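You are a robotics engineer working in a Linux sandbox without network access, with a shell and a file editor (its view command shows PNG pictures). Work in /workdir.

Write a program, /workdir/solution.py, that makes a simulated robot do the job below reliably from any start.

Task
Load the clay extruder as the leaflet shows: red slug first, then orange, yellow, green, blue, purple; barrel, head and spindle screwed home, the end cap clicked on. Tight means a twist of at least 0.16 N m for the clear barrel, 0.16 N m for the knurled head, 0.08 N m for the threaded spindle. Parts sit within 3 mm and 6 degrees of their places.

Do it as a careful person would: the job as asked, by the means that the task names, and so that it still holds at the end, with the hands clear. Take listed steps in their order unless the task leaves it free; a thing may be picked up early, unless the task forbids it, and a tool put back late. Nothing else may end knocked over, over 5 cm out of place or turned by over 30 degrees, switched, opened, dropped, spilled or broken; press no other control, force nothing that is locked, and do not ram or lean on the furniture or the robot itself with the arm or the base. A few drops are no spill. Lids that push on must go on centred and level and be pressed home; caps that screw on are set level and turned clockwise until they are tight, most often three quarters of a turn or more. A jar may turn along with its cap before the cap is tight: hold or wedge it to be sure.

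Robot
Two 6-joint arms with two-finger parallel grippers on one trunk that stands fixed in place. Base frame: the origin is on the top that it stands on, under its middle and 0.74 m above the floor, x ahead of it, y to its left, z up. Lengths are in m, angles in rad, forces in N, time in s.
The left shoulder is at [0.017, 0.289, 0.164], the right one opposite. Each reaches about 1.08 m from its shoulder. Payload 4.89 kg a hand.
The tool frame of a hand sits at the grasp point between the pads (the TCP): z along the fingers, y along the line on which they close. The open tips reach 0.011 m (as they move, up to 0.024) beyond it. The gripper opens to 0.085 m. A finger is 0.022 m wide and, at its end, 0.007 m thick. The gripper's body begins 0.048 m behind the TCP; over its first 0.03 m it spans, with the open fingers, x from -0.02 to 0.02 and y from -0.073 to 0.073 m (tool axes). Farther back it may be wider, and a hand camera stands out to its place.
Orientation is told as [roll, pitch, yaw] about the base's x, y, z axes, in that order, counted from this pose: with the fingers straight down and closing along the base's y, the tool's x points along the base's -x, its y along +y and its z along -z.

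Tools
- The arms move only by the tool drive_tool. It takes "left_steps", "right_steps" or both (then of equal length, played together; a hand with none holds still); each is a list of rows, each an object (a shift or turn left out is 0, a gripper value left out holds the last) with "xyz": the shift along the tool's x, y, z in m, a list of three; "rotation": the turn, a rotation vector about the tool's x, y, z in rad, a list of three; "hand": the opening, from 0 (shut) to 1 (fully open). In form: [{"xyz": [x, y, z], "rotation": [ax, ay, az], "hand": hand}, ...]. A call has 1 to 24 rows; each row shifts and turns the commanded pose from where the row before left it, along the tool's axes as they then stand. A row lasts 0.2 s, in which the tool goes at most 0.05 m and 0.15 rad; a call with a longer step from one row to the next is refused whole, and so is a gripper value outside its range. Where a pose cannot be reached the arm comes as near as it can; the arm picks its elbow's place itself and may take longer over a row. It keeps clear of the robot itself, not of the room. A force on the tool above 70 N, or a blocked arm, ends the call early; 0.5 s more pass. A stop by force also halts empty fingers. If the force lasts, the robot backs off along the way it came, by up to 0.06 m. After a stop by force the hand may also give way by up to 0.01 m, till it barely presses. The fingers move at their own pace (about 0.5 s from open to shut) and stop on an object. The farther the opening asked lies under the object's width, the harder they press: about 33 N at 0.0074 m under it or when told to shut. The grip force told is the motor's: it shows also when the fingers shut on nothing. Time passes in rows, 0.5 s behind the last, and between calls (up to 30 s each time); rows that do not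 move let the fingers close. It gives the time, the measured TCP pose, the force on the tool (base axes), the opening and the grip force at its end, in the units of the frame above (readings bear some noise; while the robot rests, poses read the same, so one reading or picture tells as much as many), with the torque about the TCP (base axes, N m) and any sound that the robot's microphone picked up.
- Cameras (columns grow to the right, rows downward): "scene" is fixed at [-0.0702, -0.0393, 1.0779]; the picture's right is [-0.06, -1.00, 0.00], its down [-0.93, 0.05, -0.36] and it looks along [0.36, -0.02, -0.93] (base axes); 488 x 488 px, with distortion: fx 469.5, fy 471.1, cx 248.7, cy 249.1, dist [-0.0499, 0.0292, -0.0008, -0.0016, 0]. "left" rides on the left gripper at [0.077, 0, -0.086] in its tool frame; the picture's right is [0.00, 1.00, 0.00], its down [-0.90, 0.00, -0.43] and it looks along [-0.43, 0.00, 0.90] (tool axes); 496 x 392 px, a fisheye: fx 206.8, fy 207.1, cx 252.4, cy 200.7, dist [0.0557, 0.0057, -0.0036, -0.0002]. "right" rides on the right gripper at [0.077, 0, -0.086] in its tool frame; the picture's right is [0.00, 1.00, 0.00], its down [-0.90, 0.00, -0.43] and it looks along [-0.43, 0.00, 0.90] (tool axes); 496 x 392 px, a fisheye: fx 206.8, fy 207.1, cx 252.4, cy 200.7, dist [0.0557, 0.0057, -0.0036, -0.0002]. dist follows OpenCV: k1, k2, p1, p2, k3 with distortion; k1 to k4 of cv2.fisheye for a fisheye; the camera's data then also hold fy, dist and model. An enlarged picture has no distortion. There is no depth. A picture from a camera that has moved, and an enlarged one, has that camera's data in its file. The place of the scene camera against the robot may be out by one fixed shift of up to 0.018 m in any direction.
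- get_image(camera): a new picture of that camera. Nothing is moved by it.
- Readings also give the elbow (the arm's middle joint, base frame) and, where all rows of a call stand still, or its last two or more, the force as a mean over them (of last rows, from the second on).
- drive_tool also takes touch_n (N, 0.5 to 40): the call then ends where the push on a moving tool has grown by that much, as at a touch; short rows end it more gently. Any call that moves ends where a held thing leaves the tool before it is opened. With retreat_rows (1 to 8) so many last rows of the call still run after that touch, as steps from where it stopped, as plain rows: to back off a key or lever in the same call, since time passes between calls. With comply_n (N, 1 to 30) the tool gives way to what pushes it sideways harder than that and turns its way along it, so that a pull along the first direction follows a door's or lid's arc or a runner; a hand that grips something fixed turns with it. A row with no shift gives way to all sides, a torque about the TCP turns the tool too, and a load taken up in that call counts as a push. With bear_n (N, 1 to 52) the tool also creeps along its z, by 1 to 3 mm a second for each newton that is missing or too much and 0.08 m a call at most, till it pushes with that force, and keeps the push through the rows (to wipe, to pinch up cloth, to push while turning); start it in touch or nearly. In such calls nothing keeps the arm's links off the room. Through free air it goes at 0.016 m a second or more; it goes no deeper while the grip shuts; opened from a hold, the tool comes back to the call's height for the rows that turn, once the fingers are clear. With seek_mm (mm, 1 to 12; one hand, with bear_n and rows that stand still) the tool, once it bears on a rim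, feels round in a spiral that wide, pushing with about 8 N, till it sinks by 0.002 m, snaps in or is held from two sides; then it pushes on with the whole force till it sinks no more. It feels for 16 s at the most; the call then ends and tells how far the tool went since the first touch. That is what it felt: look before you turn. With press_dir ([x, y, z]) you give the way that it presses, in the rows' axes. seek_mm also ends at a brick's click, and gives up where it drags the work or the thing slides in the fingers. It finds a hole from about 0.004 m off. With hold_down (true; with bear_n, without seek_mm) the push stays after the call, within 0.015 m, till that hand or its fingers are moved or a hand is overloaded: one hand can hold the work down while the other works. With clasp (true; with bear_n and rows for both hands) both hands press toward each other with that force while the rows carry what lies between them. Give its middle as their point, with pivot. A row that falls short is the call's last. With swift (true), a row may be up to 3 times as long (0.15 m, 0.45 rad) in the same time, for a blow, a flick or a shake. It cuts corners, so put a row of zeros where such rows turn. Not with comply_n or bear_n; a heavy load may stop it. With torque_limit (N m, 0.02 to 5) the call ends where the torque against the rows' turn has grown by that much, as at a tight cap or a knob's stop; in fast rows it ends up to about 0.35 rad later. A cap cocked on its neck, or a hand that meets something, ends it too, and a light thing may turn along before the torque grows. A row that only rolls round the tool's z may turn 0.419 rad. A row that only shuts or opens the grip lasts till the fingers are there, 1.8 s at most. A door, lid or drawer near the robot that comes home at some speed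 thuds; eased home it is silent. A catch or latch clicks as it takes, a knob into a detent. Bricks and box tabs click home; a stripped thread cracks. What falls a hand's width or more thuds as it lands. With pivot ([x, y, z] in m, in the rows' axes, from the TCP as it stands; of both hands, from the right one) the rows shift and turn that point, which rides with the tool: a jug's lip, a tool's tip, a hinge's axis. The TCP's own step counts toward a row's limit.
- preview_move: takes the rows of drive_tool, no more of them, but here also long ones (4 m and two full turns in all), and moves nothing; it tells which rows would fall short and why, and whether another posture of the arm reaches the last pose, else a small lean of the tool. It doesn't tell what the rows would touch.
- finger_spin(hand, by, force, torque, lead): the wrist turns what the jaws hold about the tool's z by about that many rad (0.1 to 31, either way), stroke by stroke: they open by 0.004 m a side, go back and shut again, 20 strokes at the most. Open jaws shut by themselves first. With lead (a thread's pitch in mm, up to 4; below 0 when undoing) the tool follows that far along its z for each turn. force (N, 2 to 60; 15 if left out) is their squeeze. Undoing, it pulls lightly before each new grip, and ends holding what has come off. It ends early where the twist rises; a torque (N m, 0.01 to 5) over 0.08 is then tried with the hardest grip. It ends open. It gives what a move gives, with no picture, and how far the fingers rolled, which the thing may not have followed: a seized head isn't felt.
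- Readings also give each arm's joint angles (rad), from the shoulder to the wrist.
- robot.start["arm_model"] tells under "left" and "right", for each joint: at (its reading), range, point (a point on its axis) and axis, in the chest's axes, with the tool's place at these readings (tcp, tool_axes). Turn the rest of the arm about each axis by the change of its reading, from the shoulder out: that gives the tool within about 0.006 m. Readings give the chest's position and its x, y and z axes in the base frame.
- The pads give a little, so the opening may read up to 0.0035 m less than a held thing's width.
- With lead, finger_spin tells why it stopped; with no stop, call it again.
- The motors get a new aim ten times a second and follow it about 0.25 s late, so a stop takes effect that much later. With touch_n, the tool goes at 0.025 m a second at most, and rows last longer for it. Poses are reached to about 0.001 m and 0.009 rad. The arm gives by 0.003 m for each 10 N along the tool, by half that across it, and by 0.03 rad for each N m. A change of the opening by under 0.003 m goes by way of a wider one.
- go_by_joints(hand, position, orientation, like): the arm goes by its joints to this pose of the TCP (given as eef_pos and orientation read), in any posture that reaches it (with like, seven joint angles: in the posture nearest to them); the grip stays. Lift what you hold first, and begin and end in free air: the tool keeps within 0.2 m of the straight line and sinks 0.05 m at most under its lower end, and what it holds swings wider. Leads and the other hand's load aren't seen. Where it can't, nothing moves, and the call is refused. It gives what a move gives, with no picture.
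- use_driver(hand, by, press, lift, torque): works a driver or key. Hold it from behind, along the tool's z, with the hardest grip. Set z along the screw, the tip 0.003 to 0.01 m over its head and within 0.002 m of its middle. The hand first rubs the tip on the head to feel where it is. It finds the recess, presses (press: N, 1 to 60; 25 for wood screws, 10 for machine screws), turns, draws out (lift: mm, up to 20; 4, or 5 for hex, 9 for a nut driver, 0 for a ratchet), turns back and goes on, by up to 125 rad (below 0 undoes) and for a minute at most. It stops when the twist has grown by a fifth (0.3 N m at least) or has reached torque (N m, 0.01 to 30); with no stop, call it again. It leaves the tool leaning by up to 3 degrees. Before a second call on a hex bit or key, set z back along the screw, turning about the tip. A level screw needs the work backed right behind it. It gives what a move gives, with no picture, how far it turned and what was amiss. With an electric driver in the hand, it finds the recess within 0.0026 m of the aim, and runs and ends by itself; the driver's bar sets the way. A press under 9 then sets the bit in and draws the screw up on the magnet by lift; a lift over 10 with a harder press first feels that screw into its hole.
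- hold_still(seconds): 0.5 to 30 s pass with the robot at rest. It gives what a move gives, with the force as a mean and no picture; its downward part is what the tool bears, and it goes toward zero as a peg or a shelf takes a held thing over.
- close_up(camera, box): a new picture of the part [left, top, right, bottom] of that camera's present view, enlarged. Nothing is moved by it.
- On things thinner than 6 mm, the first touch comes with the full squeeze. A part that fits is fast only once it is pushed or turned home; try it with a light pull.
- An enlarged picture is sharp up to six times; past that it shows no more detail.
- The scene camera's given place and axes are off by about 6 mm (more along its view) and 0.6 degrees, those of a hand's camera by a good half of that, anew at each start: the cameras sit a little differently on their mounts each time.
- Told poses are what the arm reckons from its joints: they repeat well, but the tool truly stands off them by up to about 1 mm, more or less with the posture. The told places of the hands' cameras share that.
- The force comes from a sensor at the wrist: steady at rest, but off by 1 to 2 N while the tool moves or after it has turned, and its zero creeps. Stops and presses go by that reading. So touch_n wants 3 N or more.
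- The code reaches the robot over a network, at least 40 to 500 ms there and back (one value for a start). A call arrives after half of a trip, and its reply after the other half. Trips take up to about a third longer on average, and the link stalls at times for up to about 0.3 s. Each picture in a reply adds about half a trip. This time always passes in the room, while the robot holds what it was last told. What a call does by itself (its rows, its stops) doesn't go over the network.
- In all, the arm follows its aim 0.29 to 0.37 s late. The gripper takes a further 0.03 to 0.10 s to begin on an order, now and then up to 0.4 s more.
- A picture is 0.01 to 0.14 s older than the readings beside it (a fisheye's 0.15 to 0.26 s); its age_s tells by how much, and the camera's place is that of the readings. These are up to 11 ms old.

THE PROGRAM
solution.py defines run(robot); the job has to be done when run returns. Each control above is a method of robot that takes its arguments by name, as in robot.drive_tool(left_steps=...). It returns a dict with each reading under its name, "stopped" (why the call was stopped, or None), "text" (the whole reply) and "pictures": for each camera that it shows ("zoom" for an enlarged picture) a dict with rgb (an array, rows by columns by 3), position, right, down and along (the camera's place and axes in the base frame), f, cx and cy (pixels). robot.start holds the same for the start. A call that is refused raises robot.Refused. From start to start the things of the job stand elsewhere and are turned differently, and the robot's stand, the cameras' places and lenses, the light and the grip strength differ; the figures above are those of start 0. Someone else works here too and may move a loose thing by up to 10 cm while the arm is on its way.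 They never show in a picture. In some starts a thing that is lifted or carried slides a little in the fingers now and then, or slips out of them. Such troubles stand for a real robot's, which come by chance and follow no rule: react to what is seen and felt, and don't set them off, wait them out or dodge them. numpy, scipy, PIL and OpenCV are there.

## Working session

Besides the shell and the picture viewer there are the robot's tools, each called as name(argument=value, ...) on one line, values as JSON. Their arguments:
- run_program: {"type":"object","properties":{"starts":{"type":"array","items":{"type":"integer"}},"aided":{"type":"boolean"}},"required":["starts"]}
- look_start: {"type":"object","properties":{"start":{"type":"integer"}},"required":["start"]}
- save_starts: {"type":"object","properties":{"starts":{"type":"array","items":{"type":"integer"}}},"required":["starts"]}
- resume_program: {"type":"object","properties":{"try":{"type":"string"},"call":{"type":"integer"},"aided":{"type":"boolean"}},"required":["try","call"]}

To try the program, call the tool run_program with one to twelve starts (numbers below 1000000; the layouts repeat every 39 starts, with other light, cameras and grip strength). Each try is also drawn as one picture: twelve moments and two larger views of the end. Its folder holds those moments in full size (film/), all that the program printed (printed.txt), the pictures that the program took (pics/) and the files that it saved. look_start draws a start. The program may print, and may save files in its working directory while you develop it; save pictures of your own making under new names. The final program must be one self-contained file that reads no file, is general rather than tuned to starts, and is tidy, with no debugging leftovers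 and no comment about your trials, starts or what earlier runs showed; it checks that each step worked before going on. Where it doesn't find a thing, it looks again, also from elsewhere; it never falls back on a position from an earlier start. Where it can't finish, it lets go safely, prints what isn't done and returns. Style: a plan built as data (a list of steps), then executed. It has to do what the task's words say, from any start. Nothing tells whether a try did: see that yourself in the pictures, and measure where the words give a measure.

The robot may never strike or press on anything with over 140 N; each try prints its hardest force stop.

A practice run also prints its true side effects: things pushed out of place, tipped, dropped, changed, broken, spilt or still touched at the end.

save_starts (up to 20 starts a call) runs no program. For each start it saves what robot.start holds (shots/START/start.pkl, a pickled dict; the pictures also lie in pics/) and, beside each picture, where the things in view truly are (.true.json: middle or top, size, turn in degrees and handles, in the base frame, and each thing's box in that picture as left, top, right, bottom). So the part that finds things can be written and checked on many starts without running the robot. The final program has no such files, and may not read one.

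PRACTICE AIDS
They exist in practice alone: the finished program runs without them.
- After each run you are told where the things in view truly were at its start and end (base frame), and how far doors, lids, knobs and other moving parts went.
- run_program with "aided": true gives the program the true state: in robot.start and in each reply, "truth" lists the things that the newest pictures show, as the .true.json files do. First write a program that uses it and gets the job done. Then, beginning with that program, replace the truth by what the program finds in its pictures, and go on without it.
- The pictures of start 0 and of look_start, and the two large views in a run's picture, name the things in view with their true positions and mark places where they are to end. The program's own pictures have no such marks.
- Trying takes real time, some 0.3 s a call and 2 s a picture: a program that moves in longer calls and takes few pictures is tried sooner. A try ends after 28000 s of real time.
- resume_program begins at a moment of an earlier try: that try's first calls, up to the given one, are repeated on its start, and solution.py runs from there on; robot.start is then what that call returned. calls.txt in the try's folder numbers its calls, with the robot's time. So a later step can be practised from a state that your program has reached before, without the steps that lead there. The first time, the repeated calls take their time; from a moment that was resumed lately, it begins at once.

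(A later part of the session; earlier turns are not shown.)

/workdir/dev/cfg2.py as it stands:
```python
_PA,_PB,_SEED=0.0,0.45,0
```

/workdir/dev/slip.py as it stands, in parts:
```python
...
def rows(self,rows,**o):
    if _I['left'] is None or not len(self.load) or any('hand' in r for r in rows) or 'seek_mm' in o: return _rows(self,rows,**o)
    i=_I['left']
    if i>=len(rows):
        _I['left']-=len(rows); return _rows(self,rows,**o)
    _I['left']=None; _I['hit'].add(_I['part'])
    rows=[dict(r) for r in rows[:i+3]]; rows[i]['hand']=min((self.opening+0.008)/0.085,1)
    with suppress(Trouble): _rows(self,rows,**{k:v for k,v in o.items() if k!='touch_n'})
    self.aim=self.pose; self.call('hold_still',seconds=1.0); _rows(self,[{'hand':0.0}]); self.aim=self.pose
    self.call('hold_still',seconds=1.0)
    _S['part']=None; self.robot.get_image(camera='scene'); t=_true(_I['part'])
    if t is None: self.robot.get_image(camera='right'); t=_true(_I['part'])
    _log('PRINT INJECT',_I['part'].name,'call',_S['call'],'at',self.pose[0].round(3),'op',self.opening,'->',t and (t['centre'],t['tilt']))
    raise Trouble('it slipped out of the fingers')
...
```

run_program(starts=[0,3,7,11,12,21,45,48,52,55,58,62], aided=true)

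```text
start 0: the program ran to its end; ended at 1124 s after 618 calls; force stops 0; side effects: none; picture: runs/047_start0/film.png
truly, at the start (base frame, m): brass die middle [0.221, 0.259, 0.006], turned 63.0 degrees; seal ring middle [0.362, 0.103, 0.004], turned -172.0 degrees; red clay slug middle [0.316, -0.115, 0.006], turned -15.0 degrees; orange clay slug middle [0.211, 0.064, 0.006], turned -71.0 degrees; yellow clay slug middle [0.07, -0.263, 0.006], turned 34.0 degrees; green clay slug middle [0.106, -0.088, 0.006], turned 66.0 degrees; blue clay slug middle [0.326, -0.054, 0.006], turned -92.0 degrees; purple clay slug middle [0.327, 0.038, 0.006], turned -13.0 degrees; white piston middle [0.308, 0.2, 0.008], turned 56.0 degrees; hand wheel middle [0.324, -0.379, 0.006], turned 117.0 degrees; clear barrel middle [0.135, 0.132, 0.056], turned 0.0 degrees; knurled head middle [0.319, 0.334, 0.011], turned 106.0 degrees; threaded spindle middle [0.298, -0.217, 0.058], turned -65.0 degrees; teal end cap middle [0.148, -0.066, 0.008], turned -61.0 degrees; extruder leaflet middle [0.513, -0.102, 0.133], turned -92.0 degrees
truly, at the end (base frame, m): brass die middle [0.211, -0.05, 0.065], turned 50.0 degrees; seal ring middle [0.211, -0.05, 0.066], turned -156.0 degrees; red clay slug middle [0.21, -0.051, 0.076], turned 4.0 degrees; orange clay slug middle [0.21, -0.049, 0.088], turned -85.0 degrees; blue clay slug middle [0.21, -0.05, 0.124], turned -86.0 degrees; purple clay slug middle [0.21, -0.05, 0.136], turned 15.0 degrees; white piston middle [0.21, -0.05, 0.15], turned 40.0 degrees; hand wheel middle [0.21, -0.049, 0.25], turned -167.0 degrees; clear barrel middle [0.21, -0.05, 0.108], turned -10.0 degrees; knurled head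 middle [0.21, -0.05, 0.164], turned 88.0 degrees; threaded spindle middle [0.21, -0.05, 0.213], turned -31.0 degrees; teal end cap middle [0.21, -0.05, 0.264], turned -62.0 degrees; extruder leaflet middle [0.513, -0.102, 0.133], turned -92.0 degrees; drilled pine block middle [0.298, -0.218, 0.018], turned -60.0 degrees; white glazed tile middle [0.18, -0.25, 0.003], turned -90.0 degrees
seat the die: it slipped out of the fingers
seat the seal ring: it slipped out of the fingers
screw on the barrel: it slipped out of the fingers
load the yellow slug: it slipped out of the fingers
load the blue slug: it slipped out of the fingers
load the purple slug: it slipped out of the fingers
screw on the spindle: it slipped out of the fingers
The extruder is loaded.

start 3: the program ran to its end; ended at 1235 s after 716 calls; force stops 0; side effects: none; picture: runs/047_start3/film.png
truly, at the start (base frame, m): brass die middle [0.154, 0.113, 0.006], turned 25.0 degrees; seal ring middle [0.301, 0.174, 0.004], turned 147.0 degrees; red clay slug middle [0.444, -0.099, 0.006], turned 53.0 degrees; orange clay slug middle [0.218, -0.115, 0.006], turned -144.0 degrees; yellow clay slug middle [0.326, -0.139, 0.014], turned -93.0 degrees; green clay slug middle [0.149, -0.266, 0.006], turned -64.0 degrees; blue clay slug middle [0.235, -0.009, 0.006], turned -74.0 degrees; purple clay slug middle [0.419, -0.363, 0.006], turned 93.0 degrees; white piston middle [0.324, 0.089, 0.008], turned 3.0 degrees; hand wheel middle [0.51, -0.255, 0.006], turned -104.0 degrees; clear barrel middle [0.296, 0.009, 0.056], turned -116.0 degrees; knurled head middle [0.181, 0.027, 0.011], turned -110.0 degrees; threaded spindle middle [0.395, -0.211, 0.058], turned -88.0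 degrees; teal end cap middle [0.359, -0.001, 0.008], turned -43.0 degrees; extruder leaflet middle [0.592, 0.017, 0.133], turned -85.0 degrees; white glazed tile middle [0.28, -0.3, 0.003], turned -90.0 degrees
truly, at the end (base frame, m): brass die middle [0.31, -0.099, 0.065], turned -5.0 degrees; seal ring middle [0.31, -0.099, 0.066], turned 117.0 degrees; red clay slug middle [0.31, -0.101, 0.076], turned 67.0 degrees; orange clay slug middle [0.309, -0.1, 0.088], turned -157.0 degrees; yellow clay slug middle [0.31, -0.101, 0.1], turned -84.0 degrees; green clay slug middle [0.309, -0.1, 0.112], turned -70.0 degrees; blue clay slug middle [0.31, -0.101, 0.124], turned -82.0 degrees; purple clay slug middle [0.309, -0.1, 0.136], turned 149.0 degrees; white piston middle [0.309, -0.1, 0.15], turned -12.0 degrees; hand wheel middle [0.31, -0.1, 0.25], turned -87.0 degrees; clear barrel middle [0.31, -0.1, 0.108], turned -130.0 degrees; knurled head middle [0.31, -0.1, 0.164], turned -145.0 degrees; threaded spindle middle [0.31, -0.1, 0.213], turned -70.0 degrees; teal end cap middle [0.31, -0.1, 0.264], turned -178.0 degrees; drilled pine block middle [0.395, -0.211, 0.018], turned -88.0 degrees; white glazed tile middle [0.28, -0.3, 0.003], turned -90.0 degrees
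load the red slug: it slipped out of the fingers
load the purple slug: it slipped out of the fingers
load the piston: it slipped out of the fingers
screw on the head: it slipped out of the fingers
screw on the head: it slipped out of the fingers
screw on the head: it slipped out of the fingers
seat the hand wheel: it slipped out of the fingers
click on the end cap: it slipped out of the fingers
The extruder is loaded.

start 7: the program ran to its end; ended at 1745 s after 758 calls; force stops 0; side effects: none; picture: runs/047_start7/film.png
truly, at the start (base frame, m): brass die middle [0.274, 0.267, 0.006], turned 80.0 degrees; seal ring middle [0.405, -0.061, 0.004], turned -31.0 degrees; red clay slug middle [0.348, -0.123, 0.006], turned 62.0 degrees; orange clay slug middle [0.213, -0.046, 0.01], turned -82.0 degrees; yellow clay slug middle [0.22, -0.412, 0.006], turned 88.0 degrees; green clay slug middle [0.129, -0.228, 0.006], turned 127.0 degrees; blue clay slug middle [0.347, 0.044, 0.006], turned 73.0 degrees; purple clay slug middle [0.281, -0.103, 0.014], turned -82.0 degrees; white piston middle [0.295, 0.044, 0.008], turned 135.0 degrees; hand wheel middle [0.359, -0.278, 0.006], turned 80.0 degrees; clear barrel middle [0.057, 0.189, 0.056], turned -57.0 degrees; knurled head middle [0.405, 0.217, 0.011], turned 116.0 degrees; threaded spindle middle [0.354, -0.184, 0.058], turned -83.0 degrees; teal end cap middle [0.335, 0.155, 0.008], turned -176.0 degrees; extruder leaflet middle [0.553, -0.033, 0.133], turned -87.0 degrees; drilled pine block middle [0.354, -0.184, 0.018], turned -83.0 degrees
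truly, at the end (base frame, m): brass die middle [0.26, -0.051, 0.065], turned 65.0 degrees; seal ring middle [0.259, -0.05, 0.066], turned -16.0 degrees; red clay slug middle [0.26, -0.05, 0.076], turned 66.0 degrees; orange clay slug middle [0.26, -0.051, 0.088], turned -117.0 degrees; yellow clay slug middle [0.259, -0.05, 0.1], turned 152.0 degrees; green clay slug middle [0.26, -0.049, 0.112], turned 136.0 degrees; blue clay slug middle [0.259, -0.05, 0.124], turned 78.0 degrees; purple clay slug middle [0.259, -0.05, 0.136], turned -73.0 degrees; white piston middle [0.26, -0.049, 0.15], turned 134.0 degrees; hand wheel middle [0.26, -0.05, 0.25], turned 125.0 degrees; clear barrel middle [0.26, -0.05, 0.108], turned -89.0 degrees; knurled head middle [0.26, -0.05, 0.164], turned 105.0 degrees; threaded spindle middle [0.26, -0.05, 0.213], turned -52.0 degrees; teal end cap middle [0.159, -0.08, 0.008], turned -160.0 degrees; white glazed tile middle [0.23, -0.25, 0.003], turned -90.0 degrees; drilled pine block middle [0.354, -0.184, 0.018], turned -83.0 degrees
screw on the barrel: it slipped out of the fingers
load the orange slug: it slipped out of the fingers
load the blue slug: it slipped out of the fingers
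load the piston: it slipped out of the fingers
seat the hand wheel: it slipped out of the fingers
click on the end cap: it slipped out of the fingers
click on the end cap: no way to the stand
click on the end cap: no way to the stand
click on the end cap: no way to the stand
click on the end cap: no way to the stand
click on the end cap: no way to the stand
Not done: click on the end cap

start 11: the program ran to its end; ended at 1449 s after 800 calls; force stops 0; side effects: none; picture: runs/047_start11/film.png
truly, at the start (base frame, m): brass die middle [0.294, 0.191, 0.006], turned -118.0 degrees; seal ring middle [0.206, -0.108, 0.004], turned -117.0 degrees; red clay slug middle [0.258, -0.129, 0.011], turned 89.0 degrees; orange clay slug middle [0.433, -0.34, 0.006], turned 103.0 degrees; yellow clay slug middle [0.375, 0.034, 0.006], turned -11.0 degrees; green clay slug middle [0.132, -0.17, 0.006], turned -32.0 degrees; blue clay slug middle [0.431, -0.122, 0.006], turned -72.0 degrees; purple clay slug middle [0.392, -0.167, 0.006], turned -69.0 degrees; white piston middle [0.116, -0.079, 0.008], turned -49.0 degrees; hand wheel middle [0.451, -0.454, 0.006], turned -139.0 degrees; clear barrel middle [0.411, 0.169, 0.056], turned -178.0 degrees; knurled head middle [0.06, 0.093, 0.011], turned 5.0 degrees; threaded spindle middle [0.409, -0.243, 0.058], turned -103.0 degrees; teal end cap middle [0.298, 0.247, 0.008], turned -130.0 degrees; extruder leaflet middle [0.594, -0.076, 0.133], turned -92.0 degrees; drilled pine block middle [0.409, -0.243, 0.018], turned -103.0 degrees
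truly, at the end (base frame, m): brass die middle [0.31, -0.099, 0.065], turned 34.0 degrees; seal ring middle [0.31, -0.099, 0.066], turned -131.0 degrees; red clay slug middle [0.31, -0.099, 0.076], turned 88.0 degrees; orange clay slug middle [0.311, -0.099, 0.088], turned 153.0 degrees; yellow clay slug middle [0.311, -0.099, 0.1], turned -21.0 degrees; blue clay slug middle [0.31, -0.099, 0.124], turned -57.0 degrees; purple clay slug middle [0.31, -0.1, 0.136], turned -50.0 degrees; hand wheel middle [0.31, -0.1, 0.25], turned -79.0 degrees; clear barrel middle [0.31, -0.1, 0.108], turned 167.0 degrees; knurled head middle [0.31, -0.1, 0.164], turned -31.0 degrees; threaded spindle middle [0.31, -0.1, 0.213], turned -74.0 degrees; teal end cap middle [0.31, -0.1, 0.264], turned -160.0 degrees; extruder leaflet middle [0.594, -0.076, 0.133], turned -92.0 degrees; drilled pine block middle [0.41, -0.244, 0.018], turned -103.0 degrees; white glazed tile middle [0.28, -0.3, 0.003], turned -90.0 degrees
seat the die: it slipped out of the fingers
seat the die: the die is no longer where it was
seat the die: the fingers missed the die
seat the die: the fingers missed the die
seat the die: the fingers missed the die
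load the red slug: it slipped out of the fingers
load the piston: it slipped out of the fingers
screw on the head: it slipped out of the fingers
screw on the spindle: it slipped out of the fingers
The extruder is loaded.

start 12: the program ran to its end; ended at 1916 s after 982 calls; force stops 0; side effects: none; picture: runs/047_start12/film.png
truly, at the start (base frame, m): brass die middle [0.103, 0.16, 0.006], turned 42.0 degrees; seal ring middle [0.393, -0.024, 0.004], turned 116.0 degrees; red clay slug middle [0.302, 0.101, 0.006], turned -134.0 degrees; orange clay slug middle [0.123, -0.065, 0.006], turned 31.0 degrees; yellow clay slug middle [0.016, -0.164, 0.006], turned -167.0 degrees; green clay slug middle [0.089, -0.128, 0.006], turned -154.0 degrees; blue clay slug middle [0.271, 0.018, 0.01], turned -113.0 degrees; purple clay slug middle [0.207, -0.049, 0.006], turned -152.0 degrees; white piston middle [0.202, 0.285, 0.008], turned 6.0 degrees; hand wheel middle [0.113, 0.013, 0.006], turned 176.0 degrees; clear barrel middle [0.377, -0.107, 0.056], turned -133.0 degrees; knurled head middle [0.253, 0.269, 0.011], turned -74.0 degrees; threaded spindle middle [0.347, -0.176, 0.058], turned -86.0 degrees; teal end cap middle [0.262, 0.193, 0.008], turned 116.0 degrees; extruder leaflet middle [0.564, -0.034, 0.133], turned -91.0 degrees; drilled pine block middle [0.347, -0.176, 0.018], turned -86.0 degrees
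truly, at the end (base frame, m): seal ring middle [0.26, -0.05, 0.066], turned 131.0 degrees; red clay slug middle [0.26, -0.049, 0.076], turned -148.0 degrees; blue clay slug middle [0.261, -0.05, 0.124], turned -133.0 degrees; purple clay slug middle [0.261, -0.05, 0.136], turned -150.0 degrees; white piston middle [0.26, -0.05, 0.15], turned -19.0 degrees; hand wheel middle [0.26, -0.05, 0.25], turned 147.0 degrees; clear barrel middle [0.26, -0.05, 0.108], turned -142.0 degrees; knurled head middle [0.26, -0.05, 0.164], turned -36.0 degrees; threaded spindle middle [0.26, -0.05, 0.213], turned -60.0 degrees; teal end cap middle [0.26, -0.05, 0.264], turned 101.0 degrees; drilled pine block middle [0.356, -0.177, 0.018], turned -91.0 degrees; white glazed tile middle [0.23, -0.25, 0.003], turned -90.0 degrees; extruder leaflet middle [0.564, -0.034, 0.133], turned -91.0 degrees
seat the die: it slipped out of the fingers
seat the seal ring: it slipped out of the fingers
screw on the barrel: it slipped out of the fingers
screw on the barrel: the barrel was not found
screw on the barrel: the barrel was not found
screw on the barrel: the barrel is no longer where it was
load the red slug: it slipped out of the fingers
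load the blue slug: it slipped out of the fingers
load the piston: the piston is no longer where it was
load the piston: it slipped out of the fingers
The extruder is loaded.

start 21: the program ran to its end; ended at 1499 s after 669 calls; force stops 0; side effects: none; picture: runs/047_start21/film.png
truly, at the start (base frame, m): brass die middle [0.357, 0.053, 0.006], turned -143.0 degrees; seal ring middle [0.105, 0.245, 0.004], turned -127.0 degrees; red clay slug middle [0.213, -0.003, 0.01], turned -67.0 degrees; orange clay slug middle [0.098, -0.041, 0.006], turned 122.0 degrees; yellow clay slug middle [0.406, 0.06, 0.006], turned 58.0 degrees; green clay slug middle [0.41, -0.038, 0.006], turned 137.0 degrees; blue clay slug middle [0.098, -0.175, 0.006], turned 127.0 degrees; purple clay slug middle [0.358, -0.126, 0.006], turned 99.0 degrees; white piston middle [0.026, 0.111, 0.008], turned -50.0 degrees; hand wheel middle [0.332, -0.328, 0.006], turned 87.0 degrees; clear barrel middle [0.329, 0.332, 0.056], turned 39.0 degrees; knurled head middle [0.126, -0.116, 0.011], turned -70.0 degrees; threaded spindle middle [0.341, -0.228, 0.058], turned -79.0 degrees; teal end cap middle [0.094, 0.007, 0.008], turned 167.0 degrees; extruder leaflet middle [0.556, 0.023, 0.133], turned -89.0 degrees; drilled pine block middle [0.341, -0.228, 0.018], turned -79.0 degrees
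truly, at the end (base frame, m): brass die middle [0.26, -0.05, 0.065], turned -142.0 degrees; seal ring middle [0.26, -0.05, 0.066], turned -157.0 degrees; red clay slug middle [0.261, -0.05, 0.076], turned -80.0 degrees; orange clay slug middle [0.26, -0.051, 0.088], turned 95.0 degrees; yellow clay slug middle [0.259, -0.049, 0.1], turned 55.0 degrees; green clay slug middle [0.26, -0.05, 0.112], turned 148.0 degrees; blue clay slug middle [0.259, -0.05, 0.124], turned 130.0 degrees; purple clay slug middle [0.26, -0.049, 0.136], turned 112.0 degrees; white piston middle [0.26, -0.049, 0.15], turned -100.0 degrees; hand wheel middle [0.259, -0.05, 0.25], turned 130.0 degrees; clear barrel middle [0.26, -0.05, 0.108], turned 27.0 degrees; knurled head middle [0.26, -0.05, 0.164], turned -132.0 degrees; threaded spindle middle [0.26, -0.05, 0.213], turned -44.0 degrees; teal end cap middle [0.26, -0.05, 0.264], turned 137.0 degrees; extruder leaflet middle [0.556, 0.023, 0.133], turned -89.0 degrees; drilled pine block middle [0.342, -0.229, 0.018], turned -79.0 degrees
seat the die: it slipped out of the fingers
load the orange slug: it slipped out of the fingers
load the green slug: it slipped out of the fingers
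load the piston: it slipped out of the fingers
screw on the head: it slipped out of the fingers
screw on the spindle: it slipped out of the fingers
seat the hand wheel: it slipped out of the fingers
The extruder is loaded.

start 45: the program ran to its end; ended at 1446 s after 673 calls; force stops 0; side effects: none; picture: runs/047_start45/film.png
truly, at the start (base frame, m): brass die middle [0.142, 0.225, 0.006], turned -173.0 degrees; seal ring middle [0.426, 0.326, 0.004], turned -146.0 degrees; red clay slug middle [0.412, -0.036, 0.006], turned -7.0 degrees; orange clay slug middle [0.209, -0.095, 0.006], turned -58.0 degrees; yellow clay slug middle [0.522, -0.344, 0.006], turned -131.0 degrees; green clay slug middle [0.332, -0.01, 0.014], turned -42.0 degrees; blue clay slug middle [0.253, 0.053, 0.006], turned 19.0 degrees; purple clay slug middle [0.43, -0.33, 0.006], turned 120.0 degrees; white piston middle [0.143, -0.077, 0.008], turned 153.0 degrees; hand wheel middle [0.314, -0.453, 0.006], turned -142.0 degrees; clear barrel middle [0.441, -0.109, 0.056], turned -37.0 degrees; knurled head middle [0.334, 0.122, 0.011], turned -175.0 degrees; threaded spindle middle [0.445, -0.193, 0.058], turned -106.0 degrees; teal end cap middle [0.195, 0.106, 0.008], turned -92.0 degrees; drilled pine block middle [0.445, -0.193, 0.018], turned -106.0 degrees; extruder leaflet middle [0.614, -0.05, 0.133], turned -90.0 degrees
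truly, at the end (base frame, m): brass die middle [0.31, -0.05, 0.065], turned 157.0 degrees; seal ring middle [0.31, -0.05, 0.066], turned -161.0 degrees; red clay slug middle [0.311, -0.049, 0.076], turned 6.0 degrees; orange clay slug middle [0.31, -0.05, 0.088], turned -60.0 degrees; yellow clay slug middle [0.31, -0.05, 0.1], turned -78.0 degrees; green clay slug middle [0.31, -0.05, 0.112], turned -49.0 degrees; blue clay slug middle [0.309, -0.05, 0.124], turned 8.0 degrees; purple clay slug middle [0.31, -0.049, 0.136], turned 165.0 degrees; white piston middle [0.31, -0.05, 0.15], turned 118.0 degrees; hand wheel middle [0.31, -0.05, 0.25], turned -9.0 degrees; clear barrel middle [0.31, -0.05, 0.108], turned -24.0 degrees; knurled head middle [0.31, -0.05, 0.164], turned 168.0 degrees; threaded spindle middle [0.31, -0.05, 0.213], turned -75.0 degrees; teal end cap middle [0.31, -0.05, 0.264], turned -117.0 degrees; extruder leaflet middle [0.614, -0.05, 0.133], turned -90.0 degrees; drilled pine block middle [0.445, -0.193, 0.018], turned -106.0 degrees
seat the die: it slipped out of the fingers
screw on the barrel: it slipped out of the fingers
load the red slug: it slipped out of the fingers
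load the orange slug: it slipped out of the fingers
load the blue slug: it slipped out of the fingers
load the piston: it slipped out of the fingers
click on the end cap: it slipped out of the fingers
The extruder is loaded.

start 48: the program ran to its end; ended at 1506 s after 678 calls; force stops 0; side effects: none; picture: runs/047_start48/film.png
truly, at the start (base frame, m): brass die middle [0.487, -0.215, 0.006], turned -69.0 degrees; seal ring middle [0.268, 0.116, 0.004], turned 164.0 degrees; red clay slug middle [0.442, -0.106, 0.006], turned 1.0 degrees; orange clay slug middle [0.264, -0.062, 0.011], turned 99.0 degrees; yellow clay slug middle [0.437, -0.4, 0.006], turned -46.0 degrees; green clay slug middle [0.343, -0.37, 0.01], turned 131.0 degrees; blue clay slug middle [0.103, -0.225, 0.006], turned -23.0 degrees; purple clay slug middle [0.255, -0.136, 0.006], turned 60.0 degrees; white piston middle [0.469, -0.044, 0.008], turned 151.0 degrees; hand wheel middle [0.412, -0.32, 0.006], turned 73.0 degrees; clear barrel middle [0.186, -0.02, 0.056], turned -130.0 degrees; knurled head middle [0.337, -0.008, 0.011], turned 42.0 degrees; threaded spindle middle [0.39, -0.209, 0.058], turned -97.0 degrees; teal end cap middle [0.128, 0.206, 0.008], turned 53.0 degrees; extruder leaflet middle [0.623, -0.13, 0.133], turned -91.0 degrees; drilled pine block middle [0.39, -0.209, 0.018], turned -97.0 degrees
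truly, at the end (base frame, m): brass die middle [0.31, -0.1, 0.065], turned -39.0 degrees; seal ring middle [0.309, -0.1, 0.066], turned 136.0 degrees; red clay slug middle [0.31, -0.1, 0.076], turned -14.0 degrees; orange clay slug middle [0.31, -0.099, 0.088], turned 69.0 degrees; yellow clay slug middle [0.31, -0.1, 0.1], turned 5.0 degrees; green clay slug middle [0.31, -0.1, 0.112], turned 149.0 degrees; blue clay slug middle [0.31, -0.101, 0.124], turned -41.0 degrees; purple clay slug middle [0.31, -0.1, 0.136], turned 43.0 degrees; white piston middle [0.31, -0.1, 0.15], turned 150.0 degrees; hand wheel middle [0.31, -0.1, 0.25], turned 136.0 degrees; clear barrel middle [0.31, -0.1, 0.108], turned -145.0 degrees; knurled head middle [0.31, -0.1, 0.164], turned 23.0 degrees; threaded spindle middle [0.31, -0.1, 0.213], turned -76.0 degrees; teal end cap middle [0.31, -0.1, 0.264], turned 8.0 degrees; drilled pine block middle [0.39, -0.209, 0.018], turned -97.0 degrees; extruder leaflet middle [0.623, -0.13, 0.133], turned -91.0 degrees
load the red slug: it slipped out of the fingers
load the orange slug: it slipped out of the fingers
load the yellow slug: it slipped out of the fingers
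load the green slug: the fingers missed the green slug
load the blue slug: it slipped out of the fingers
load the purple slug: it slipped out of the fingers
seat the hand wheel: it slipped out of the fingers
The extruder is loaded.

start 52: the program ran to its end; ended at 1321 s after 717 calls; force stops 0; side effects: none; picture: runs/047_start52/film.png
truly, at the start (base frame, m): brass die middle [0.263, 0.076, 0.006], turned -155.0 degrees; seal ring middle [0.41, 0.086, 0.004], turned -88.0 degrees; red clay slug middle [0.295, -0.483, 0.006], turned 87.0 degrees; orange clay slug middle [0.223, -0.18, 0.006], turned 18.0 degrees; yellow clay slug middle [0.436, -0.084, 0.006], turned 62.0 degrees; green clay slug middle [0.362, -0.176, 0.006], turned -170.0 degrees; blue clay slug middle [0.34, -0.457, 0.006], turned -70.0 degrees; purple clay slug middle [0.165, -0.153, 0.006], turned 88.0 degrees; white piston middle [0.188, -0.086, 0.008], turned -26.0 degrees; hand wheel middle [0.425, -0.311, 0.006], turned -27.0 degrees; clear barrel middle [0.331, 0.049, 0.056], turned 142.0 degrees; knurled head middle [0.379, 0.226, 0.011], turned 54.0 degrees; threaded spindle middle [0.416, -0.196, 0.058], turned -88.0 degrees; teal end cap middle [0.217, 0.116, 0.008], turned -25.0 degrees; extruder leaflet middle [0.602, -0.082, 0.133], turned -88.0 degrees; drilled pine block middle [0.416, -0.196, 0.018], turned -88.0 degrees
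truly, at the end (base frame, m): brass die middle [0.31, -0.099, 0.065], turned -170.0 degrees; seal ring middle [0.31, -0.1, 0.066], turned -103.0 degrees; red clay slug middle [0.31, -0.1, 0.076], turned 160.0 degrees; orange clay slug middle [0.31, -0.1, 0.088], turned 17.0 degrees; yellow clay slug middle [0.31, -0.099, 0.1], turned 53.0 degrees; green clay slug middle [0.309, -0.1, 0.112], turned -17.0 degrees; blue clay slug middle [0.309, -0.1, 0.124], turned -3.0 degrees; purple clay slug middle [0.31, -0.099, 0.136], turned 81.0 degrees; white piston middle [0.309, -0.1, 0.15], turned -42.0 degrees; hand wheel middle [0.31, -0.099, 0.25], turned 13.0 degrees; clear barrel middle [0.31, -0.1, 0.108], turned 130.0 degrees; knurled head middle [0.31, -0.1, 0.164], turned 39.0 degrees; threaded spindle middle [0.31, -0.1, 0.213], turned -70.0 degrees; teal end cap middle [0.31, -0.1, 0.264], turned -57.0 degrees; drilled pine block middle [0.416, -0.196, 0.018], turned -88.0 degrees; extruder leaflet middle [0.602, -0.082, 0.133], turned -88.0 degrees
screw on the barrel: it slipped out of the fingers
load the green slug: it slipped out of the fingers
seat the hand wheel: the hand wheel is no longer where it was
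seat the hand wheel: it slipped out of the fingers
The extruder is loaded.

start 55: the program ran to its end; ended at 1388 s after 738 calls; force stops 0; side effects: none; picture: runs/047_start55/film.png
truly, at the start (base frame, m): brass die middle [0.194, -0.071, 0.006], turned 107.0 degrees; seal ring middle [0.192, -0.18, 0.004], turned -41.0 degrees; red clay slug middle [0.457, -0.081, 0.006], turned 145.0 degrees; orange clay slug middle [0.235, -0.123, 0.006], turned 65.0 degrees; yellow clay slug middle [0.269, -0.485, 0.006], turned -31.0 degrees; green clay slug middle [0.062, -0.164, 0.006], turned -4.0 degrees; blue clay slug middle [0.237, 0.056, 0.006], turned -45.0 degrees; purple clay slug middle [0.335, -0.406, 0.009], turned -163.0 degrees; white piston middle [0.423, 0.178, 0.008], turned -151.0 degrees; hand wheel middle [0.405, -0.334, 0.006], turned -87.0 degrees; clear barrel middle [0.429, -0.142, 0.056], turned 8.0 degrees; knurled head middle [0.18, 0.009, 0.011], turned -33.0 degrees; threaded spindle middle [0.425, -0.241, 0.058], turned -67.0 degrees; teal end cap middle [0.32, 0.026, 0.008], turned -136.0 degrees; extruder leaflet middle [0.614, -0.1, 0.133], turned -90.0 degrees; drilled pine block middle [0.425, -0.241, 0.018], turned -67.0 degrees
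truly, at the end (base frame, m): brass die middle [0.31, -0.1, 0.065], turned 79.0 degrees; seal ring middle [0.31, -0.1, 0.066], turned -45.0 degrees; red clay slug middle [0.31, -0.099, 0.076], turned 128.0 degrees; orange clay slug middle [0.311, -0.1, 0.088], turned 73.0 degrees; yellow clay slug middle [0.311, -0.099, 0.1], turned 45.0 degrees; blue clay slug middle [0.309, -0.1, 0.124], turned -60.0 degrees; purple clay slug middle [0.311, -0.099, 0.136], turned -80.0 degrees; white piston middle [0.31, -0.1, 0.15], turned 164.0 degrees; hand wheel middle [0.31, -0.1, 0.25], turned -42.0 degrees; clear barrel middle [0.31, -0.1, 0.108], turned 29.0 degrees; knurled head middle [0.31, -0.1, 0.164], turned -65.0 degrees; threaded spindle middle [0.31, -0.1, 0.213], turned -53.0 degrees; teal end cap middle [0.31, -0.1, 0.264], turned -151.0 degrees; drilled pine block middle [0.425, -0.242, 0.018], turned -65.0 degrees; extruder leaflet middle [0.614, -0.1, 0.133], turned -90.0 degrees; white glazed tile middle [0.281, -0.311, 0.003], turned -93.0 degrees
seat the die: it slipped out of the fingers
seat the seal ring: it slipped out of the fingers
screw on the barrel: it slipped out of the fingers
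load the yellow slug: it slipped out of the fingers
load the piston: it slipped out of the fingers
screw on the head: it slipped out of the fingers
screw on the spindle: it slipped out of the fingers
The extruder is loaded.

start 58: the program ran to its end; ended at 878 s after 454 calls; force stops 0; side effects: none; picture: runs/047_start58/film.png
truly, at the start (base frame, m): brass die middle [0.257, -0.097, 0.006], turned -127.0 degrees; seal ring middle [0.185, 0.065, 0.004], turned -17.0 degrees; red clay slug middle [0.351, 0.059, 0.006], turned -89.0 degrees; orange clay slug middle [0.407, -0.048, 0.006], turned 106.0 degrees; yellow clay slug middle [0.169, -0.061, 0.006], turned -40.0 degrees; green clay slug middle [0.407, -0.371, 0.006], turned 125.0 degrees; blue clay slug middle [0.369, -0.035, 0.011], turned -7.0 degrees; purple clay slug middle [0.252, -0.165, 0.006], turned -10.0 degrees; white piston middle [0.404, 0.047, 0.008], turned 36.0 degrees; hand wheel middle [0.319, -0.485, 0.006], turned -82.0 degrees; clear barrel middle [0.193, -0.133, 0.056], turned 125.0 degrees; knurled head middle [0.254, 0.122, 0.011], turned 149.0 degrees; threaded spindle middle [0.391, -0.184, 0.058], turned -52.0 degrees; teal end cap middle [0.246, -0.02, 0.008], turned 26.0 degrees; extruder leaflet middle [0.591, -0.15, 0.133], turned -88.0 degrees; white glazed tile middle [0.28, -0.3, 0.003], turned -90.0 degrees
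truly, at the end (base frame, m): brass die middle [0.31, -0.1, 0.065], turned 1.0 degrees; seal ring middle [0.31, -0.1, 0.066], turned -51.0 degrees; red clay slug middle [0.31, -0.1, 0.161], turned -138.0 degrees; orange clay slug middle [0.407, -0.048, 0.006], turned 106.0 degrees; yellow clay slug middle [0.169, -0.061, 0.006], turned -40.0 degrees; green clay slug middle [0.407, -0.371, 0.006], turned 125.0 degrees; blue clay slug middle [0.439, 0.081, 0.006], turned 1.0 degrees; purple clay slug middle [0.252, -0.165, 0.006], turned -10.0 degrees; white piston middle [0.404, 0.047, 0.008], turned 36.0 degrees; hand wheel middle [0.319, -0.485, 0.006], turned -82.0 degrees; clear barrel middle [0.31, -0.1, 0.108], turned 131.0 degrees; knurled head middle [0.254, 0.122, 0.011], turned 149.0 degrees; threaded spindle middle [0.391, -0.184, 0.058], turned -52.0 degrees; teal end cap middle [0.14, 0.1, 0.008], turned 41.0 degrees; drilled pine block middle [0.391, -0.184, 0.018], turned -52.0 degrees; white glazed tile middle [0.28, -0.3, 0.003], turned -90.0 degrees
seat the die: it slipped out of the fingers
seat the seal ring: it slipped out of the fingers
screw on the barrel: it slipped out of the fingers
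load the red slug: it slipped out of the fingers
load the red slug: the red slug is no longer where it was
load the red slug: the red slug is no longer where it was
load the red slug: the red slug is no longer where it was
load the red slug: the red slug is no longer where it was
load the red slug: the red slug is no longer where it was
Not done: load the red slug, load the orange slug, load the yellow slug, load the green slug, load the blue slug, load the purple slug, load the piston, tamp the piston, screw on the head, screw on the spindle, seat the hand wheel, click on the end cap

start 62: the program ran to its end; ended at 1306 s after 678 calls; force stops 0; side effects: none; picture: runs/047_start62/film.png
truly, at the start (base frame, m): brass die middle [0.235, 0.126, 0.006], turned 178.0 degrees; seal ring middle [0.292, 0.141, 0.004], turned 77.0 degrees; red clay slug middle [0.164, -0.2, 0.006], turned -64.0 degrees; orange clay slug middle [0.214, 0.051, 0.006], turned -83.0 degrees; yellow clay slug middle [0.436, -0.398, 0.006], turned -80.0 degrees; green clay slug middle [0.319, -0.434, 0.006], turned 49.0 degrees; blue clay slug middle [0.27, -0.279, 0.012], turned 21.0 degrees; purple clay slug middle [0.495, -0.331, 0.006], turned 49.0 degrees; white piston middle [0.419, 0.046, 0.008], turned 79.0 degrees; hand wheel middle [0.431, -0.33, 0.006], turned -98.0 degrees; clear barrel middle [0.404, -0.087, 0.056], turned 1.0 degrees; knurled head middle [0.275, 0.017, 0.011], turned 148.0 degrees; threaded spindle middle [0.426, -0.252, 0.058], turned -73.0 degrees; teal end cap middle [0.369, 0.054, 0.008], turned 160.0 degrees; extruder leaflet middle [0.59, -0.066, 0.133], turned -88.0 degrees; drilled pine block middle [0.426, -0.252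, 0.018], turned -73.0 degrees
truly, at the end (base frame, m): brass die middle [0.31, -0.1, 0.065], turned 148.0 degrees; seal ring middle [0.31, -0.099, 0.066], turned 62.0 degrees; red clay slug middle [0.31, -0.101, 0.076], turned -56.0 degrees; orange clay slug middle [0.309, -0.099, 0.088], turned -113.0 degrees; yellow clay slug middle [0.309, -0.1, 0.1], turned -33.0 degrees; green clay slug middle [0.309, -0.099, 0.112], turned 109.0 degrees; blue clay slug middle [0.309, -0.099, 0.124], turned 56.0 degrees; purple clay slug middle [0.309, -0.1, 0.136], turned 89.0 degrees; white piston middle [0.31, -0.1, 0.15], turned 78.0 degrees; hand wheel middle [0.309, -0.1, 0.25], turned -53.0 degrees; clear barrel middle [0.31, -0.1, 0.108], turned 1.0 degrees; knurled head middle [0.31, -0.1, 0.164], turned 125.0 degrees; threaded spindle middle [0.31, -0.1, 0.213], turned -44.0 degrees; teal end cap middle [0.31, -0.1, 0.264], turned 135.0 degrees; drilled pine block middle [0.426, -0.253, 0.018], turned -71.0 degrees; extruder leaflet middle [0.59, -0.066, 0.133], turned -88.0 degrees
load the red slug: it slipped out of the fingers
load the orange slug: it slipped out of the fingers
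load the yellow slug: it slipped out of the fingers
load the green slug: it slipped out of the fingers
load the blue slug: it slipped out of the fingers
load the purple slug: it slipped out of the fingers
load the piston: it slipped out of the fingers
screw on the spindle: it slipped out of the fingers
click on the end cap: it slipped out of the fingers
The extruder is loaded.
```

```bash
cd /workdir; grep -H INJECT runs/047*/log.txt | sed 's/runs.047_start//; s/.log.txt://; s/PRINT INJECT//; s/at \[[^]]*\]//' | awk '{$2="";print}' | cut -c1-110 | column -c 200
```

```text
bash: column: command not found
```

```bash
cd /workdir && sed -n '/INJECT end cap/,$p' runs/047_start7/log.txt | cut -c1-200 | head -24; echo; sed -n '/INJECT red/,$p' runs/047_start58/log.txt | cut -c1-200 | head -12; echo; sed -n '/INJECT die/,/DONE seat the die/p' runs/047_start11/log.txt | cut -c1-200
```

```text
1348.6 PRINT INJECT end cap call 620 at [ 0.259 -0.05   0.301] op 0.0 -> ([0.258, -0.049, 0.267], 21)
1348.6 PRINT click on the end cap: it slipped out of the fingers
1362.1   examine end cap pic 115 q 0.94 [ 0.2566 -0.0475  0.2745] err [0.9 0.1 0.5] tilt 21/21 z [0.256, 0.278]
1370.4   glance end cap pic 116 q 0.95 moved [ 1.3  0.1 -0.5] before err [0.9 0.1 0.5] tilt 21/21 z [0.256, 0.278] | after err [-0.3  0.9  0.5] til
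1381.5   picked end cap call 639 square False held [0.0001 0.     0.0143] lean -0.000 op 0.0179 F [-0.5, -0.3, -0.3]
1397.9    call 645 drive_tool [ 0.16   -0.0801  0.0311] F [0.1, 0.0, 0.3] op 0.0179 stopped in row 15 : TOUCH; 
1397.9   lowered call 645 face-rests 1.8 xy [-0. -0.]
1401.4   set down call 647 [ 0.1599 -0.0803  0.081 ]
1411.6   examine end cap pic 118 q 0.89 [ 0.1614 -0.0787  0.014 ] err [ 0.4  0.3 -1.5] tilt 0/0 z [0.0, 0.015]
1417.8   glance end cap pic 119 q 0.81 moved [ 0.2  0.1 -0. ] before err [ 0.4  0.3 -0.5] tilt 0/0 z [0.0, 0.015] | after err [ 0.4  0.6 -0.5] til
1427.5   picked end cap call 663 square True held [-0.0005  0.      0.0144] lean -0.002 op 0.0179 F [-0.2, 0.6, -0.5]
1427.5 PRINT click on the end cap: no way to the stand
1468.0    call 667 drive_tool [ 0.16   -0.0799  0.0294] F [0.4, -0.2, 0.1] op 0.0179 stopped in row 15 : TOUCH; 
1468.0   lowered call 667 face-rests 0.0 xy [ 0.2 -0.4]
1471.5   set down call 669 [ 0.1595 -0.08    0.0797]
1479.5   examine end cap pic 121 q 0.88 [ 0.1599 -0.08    0.0153] err [-0.1 -0.  -0.2] tilt 0/0 z [0.0, 0.015]
1484.9   glance end cap pic 122 q 0.81 moved [0.  0.3 0. ] before err [-0.1 -0.  -0.5] tilt 0/0 z [0.0, 0.015] | after err [ 0.2  0.  -0.5] til
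1495.9   picked end cap call 685 square True held [0.0001 0.     0.0142] lean 0.002 op 0.0179 F [-0.1, -0.1, -0.4]
1495.9 PRINT click on the end cap: no way to the stand
1536.5    call 689 drive_tool [ 0.16   -0.0796  0.0291] F [-0.6, -0.3, 1.0] op 0.0179 stopped in row 16 : TOUCH; 
1536.5   lowered call 689 face-rests -0.1 xy [-0.   0.5]
1540.0   set down call 691 [ 0.1598 -0.0803  0.079 ]
1547.9   examine end cap pic 124 q 0.89 [ 0.1601 -0.0801  0.0143] err [ 0.1 -0.1 -1.2] tilt 0/0 z [0.0, 0.015]
1553.0   glance end cap pic 125 q 0.81 moved [0.1 0.1 0. ] before err [ 0.1 -0.1 -0.5] tilt 0/0 z [0.0, 0.015] | after err [ 0.1 -0.  -0.5] til

 628.2 PRINT INJECT red slug call 317 at [ 0.309 -0.1    0.201] op 0.0 -> ([0.31, -0.1, 0.161], 118)
 628.2 PRINT load the red slug: it slipped out of the fingers
 641.2   inspect red slug pic 63 q 0.29 off [ 3.4  2.1 -1.3] err [  3.4   1.6 -86.3] tilt 1/118 z [0.147, 0.176] [0.31, -0.1, 0.161]
 650.1   inspect red slug pic 65 q 0.03 off [ 0.5  0.6 -5.9] err [  0.5  -0.2 -90.9] tilt 4/118 z [0.147, 0.176] [0.31, -0.1, 0.161]
 658.9   examine red slug pic 67 q 0.86 [ 0.3064 -0.0975  0.1669] err [ 0.3 -0.6  2.6] tilt 56/118 z [0.147, 0.176]
 669.2   glance red slug pic 68 q 0.48 moved [ 5.6  0.5 -6. ] before err [ 0.3 -0.6  2.6] tilt 56/118 z [0.147, 0.176] | after err [-5.8  4.9  2.7] til
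 669.2 PRINT load the red slug: the red slug is no longer where it was
 683.6   inspect red slug pic 70 q 0.25 off [-0.5 -4.9 -1.3] err [ -0.9  -6.  -86.3] tilt 8/118 z [0.147, 0.176] [0.31, -0.1, 0.161]
 701.8   inspect red slug pic 72 q 0.03 off [-0.1  0.5 -7.2] err [ -0.6   0.5 -92.1] tilt 7/118 z [0.147, 0.176] [0.31, -0.1, 0.161]
 710.5   examine red slug pic 74 q 0.82 [ 0.3062 -0.0972  0.166 ] err [ 0.1 -0.5  1.8] tilt 57/118 z [0.147, 0.176]
 719.5   glance red slug pic 75 q 0.46 moved [ 2.6  0.9 -3.1] before err [ 0.1 -0.5  1.8] tilt 57/118 z [0.147, 0.176] | after err [-3.3  2.   1.8] til
 719.5 PRINT load the red slug: the red slug is no longer where it was

 277.2 PRINT INJECT die call 151 at [ 0.31  -0.1    0.102] op 0.0 -> ([0.309, -0.1, 0.067], 71)
 277.2 PRINT seat the die: it slipped out of the fingers
 288.3   inspect die pic 38 q 0.42 off [-3.3 -0.2 -6.5] err [-4.2 -0.4 -9. ] tilt 7/72 z [0.055, 0.08] [0.31, -0.1, 0.067]
 297.3   inspect die pic 40 q 0.43 off [-0.7 -0.  -0.2] err [-1.4  0.4 -2.6] tilt 6/72 z [0.055, 0.08] [0.31, -0.1, 0.067]
 305.4   examine die pic 42 q 0.71 [ 0.3142 -0.1012  0.0672] err [-0.8  0.7 -1.1] tilt 76/72 z [0.055, 0.08]
 314.3   glance die pic 43 q 0.66 moved [-4.4  0.1  4.4] before err [-0.8  0.7 -1.1] tilt 76/72 z [0.055, 0.08] | after err [-6.6  2.8 -1. ] til
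 314.3 PRINT seat the die: the die is no longer where it was
 323.4   inspect die pic 45 q 0.40 off [-3.6 -0.4 -8. ] err [ -4.3  -0.6 -10.5] tilt 5/72 z [0.055, 0.08] [0.31, -0.1, 0.067]
 332.4   inspect die pic 47 q 0.42 off [-0.4 -0.1 -0.3] err [-1.1  0.3 -2.8] tilt 6/72 z [0.055, 0.08] [0.31, -0.1, 0.067]
 340.1   examine die pic 49 q 0.70 [ 0.3141 -0.1013  0.0686] err [-0.8  0.5  0. ] tilt 73/72 z [0.055, 0.08]
 349.6   glance die pic 50 q 0.83 moved [-1.   0.1  0.8] before err [-0.8  0.5  0. ] tilt 73/72 z [0.055, 0.08] | after err [-2.1  0.8  0.1] til
 354.8 PRINT seat the die: the fingers missed the die
 366.0   inspect die pic 52 q 0.40 off [-3.6 -1.  -6.8] err [-4.6 -1.2 -9.3] tilt 8/72 z [0.055, 0.08] [0.31, -0.1, 0.067]
 375.0   inspect die pic 54 q 0.43 off [-0.8  0.  -0.2] err [-1.5  0.5 -2.6] tilt 6/72 z [0.055, 0.08] [0.31, -0.1, 0.067]
 382.8   examine die pic 56 q 0.69 [ 0.314  -0.1015  0.0691] err [-1.   0.2  0.5] tilt 73/72 z [0.055, 0.08]
 391.3   glance die pic 57 q 0.81 moved [-0.1 -0.3 -0.2] before err [-1.   0.2  0.5] tilt 73/72 z [0.055, 0.08] | after err [-0.9  0.6  0.5] til
 401.2 PRINT seat the die: the fingers missed the die
 412.8   inspect die pic 59 q 0.51 off [-2.7  1.1 -2.7] err [-2.6  0.7 -6.2] tilt 9/65 z [0.055, 0.081] [0.309, -0.099, 0.068]
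 422.1   inspect die pic 61 q 0.38 off [-1.8 -0.9  4.1] err [-1.3 -1.4  0.6] tilt 5/65 z [0.055, 0.081] [0.309, -0.099, 0.068]
 428.9   examine die pic 63 q 0.67 [ 0.3132 -0.1007  0.0701] err [-0.6 -0.3 -0.1] tilt 66/65 z [0.055, 0.081]
 437.1   glance die pic 64 q 0.74 moved [-0.3 -0.  -0.1] before err [-0.6 -0.3 -0.1] tilt 66/65 z [0.055, 0.081] | after err [-0.3 -0.4 -0.1] til
 441.5    call 255 drive_tool [ 0.3203 -0.1086  0.0847] F [-0.1, -0.4, 0.4] op 0.0371 stopped in row 3 : TOUCH; 
 447.2 PRINT seat the die: the fingers missed the die
 458.7   inspect die pic 66 q 0.40 off [0.2 0.2 0.1] err [ 0.   0.1 -3.4] tilt 1/66 z [0.052, 0.083] [0.31, -0.1, 0.068]
 469.2   inspect die pic 68 q 0.38 off [-0.9  0.2  2. ] err [-1.1  0.  -1.5] tilt 2/66 z [0.052, 0.083] [0.31, -0.1, 0.068]
 475.9   examine die pic 70 q 0.73 [ 0.3152 -0.1006  0.0682] err [ 0.2  0.2 -1.9] tilt 66/66 z [0.052, 0.083]
 483.2   glance die pic 71 q 0.79 moved [0.1 0.2 0.1] before err [ 0.2  0.2 -1.9] tilt 66/66 z [0.052, 0.083] | after err [ 0.1  0.4 -1.9] til
 490.4   picked die call 284 square False held [0.0016 0.     0.02  ] lean -0.348 op 0.0221 F [-0.4, -0.2, -0.9]
 501.8    call 288 drive_tool [ 0.2219 -0.0549  0.0296] F [0.2, 0.3, 0.6] op 0.0221 stopped in row 16 : TOUCH; 
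 501.8   lowered call 288 face-rests -0.7 xy [ 0.5 -0.1]
 504.8   set down call 290 [ 0.2256 -0.0392  0.0763]
 511.3   examine die pic 73 q 0.84 [ 0.2212 -0.0575  0.0109] err [-0.8 -0.5 -0.6] tilt 0/0 z [0.0, 0.011]
 515.9   glance die pic 74 q 0.92 moved [-0.2  0.2  0. ] before err [-0.8 -0.5 -0.5] tilt 0/0 z [0.0, 0.011] | after err [-0.7 -0.7 -0.5] til
 523.0   picked die call 304 square True held [ 0.0002 -0.      0.0175] lean 0.002 op 0.0216 F [0.0, -0.2, -1.2]
 530.3   inhand die pic 75 err [-0.1 -0.3  0.2] tilt 0/0 z [0.069, 0.08]
 532.7    call 312 drive_tool [ 0.3096 -0.1003  0.0875] F [-0.2, 0.1, 0.7] op 0.0216 stopped in row 8 : TOUCH; 
 532.7   lowered call 312 face-rests 0.0 xy [-0.1 -0.1]
 541.5   inspect die pic 77 q 0.93 off [-0.  -0.1  0.4] err [-0.   0.1 -0.1] tilt 2/0 z [0.059, 0.07] [0.31, -0.1, 0.065]
 541.5 DONE seat the die call 320 cpu 93
```

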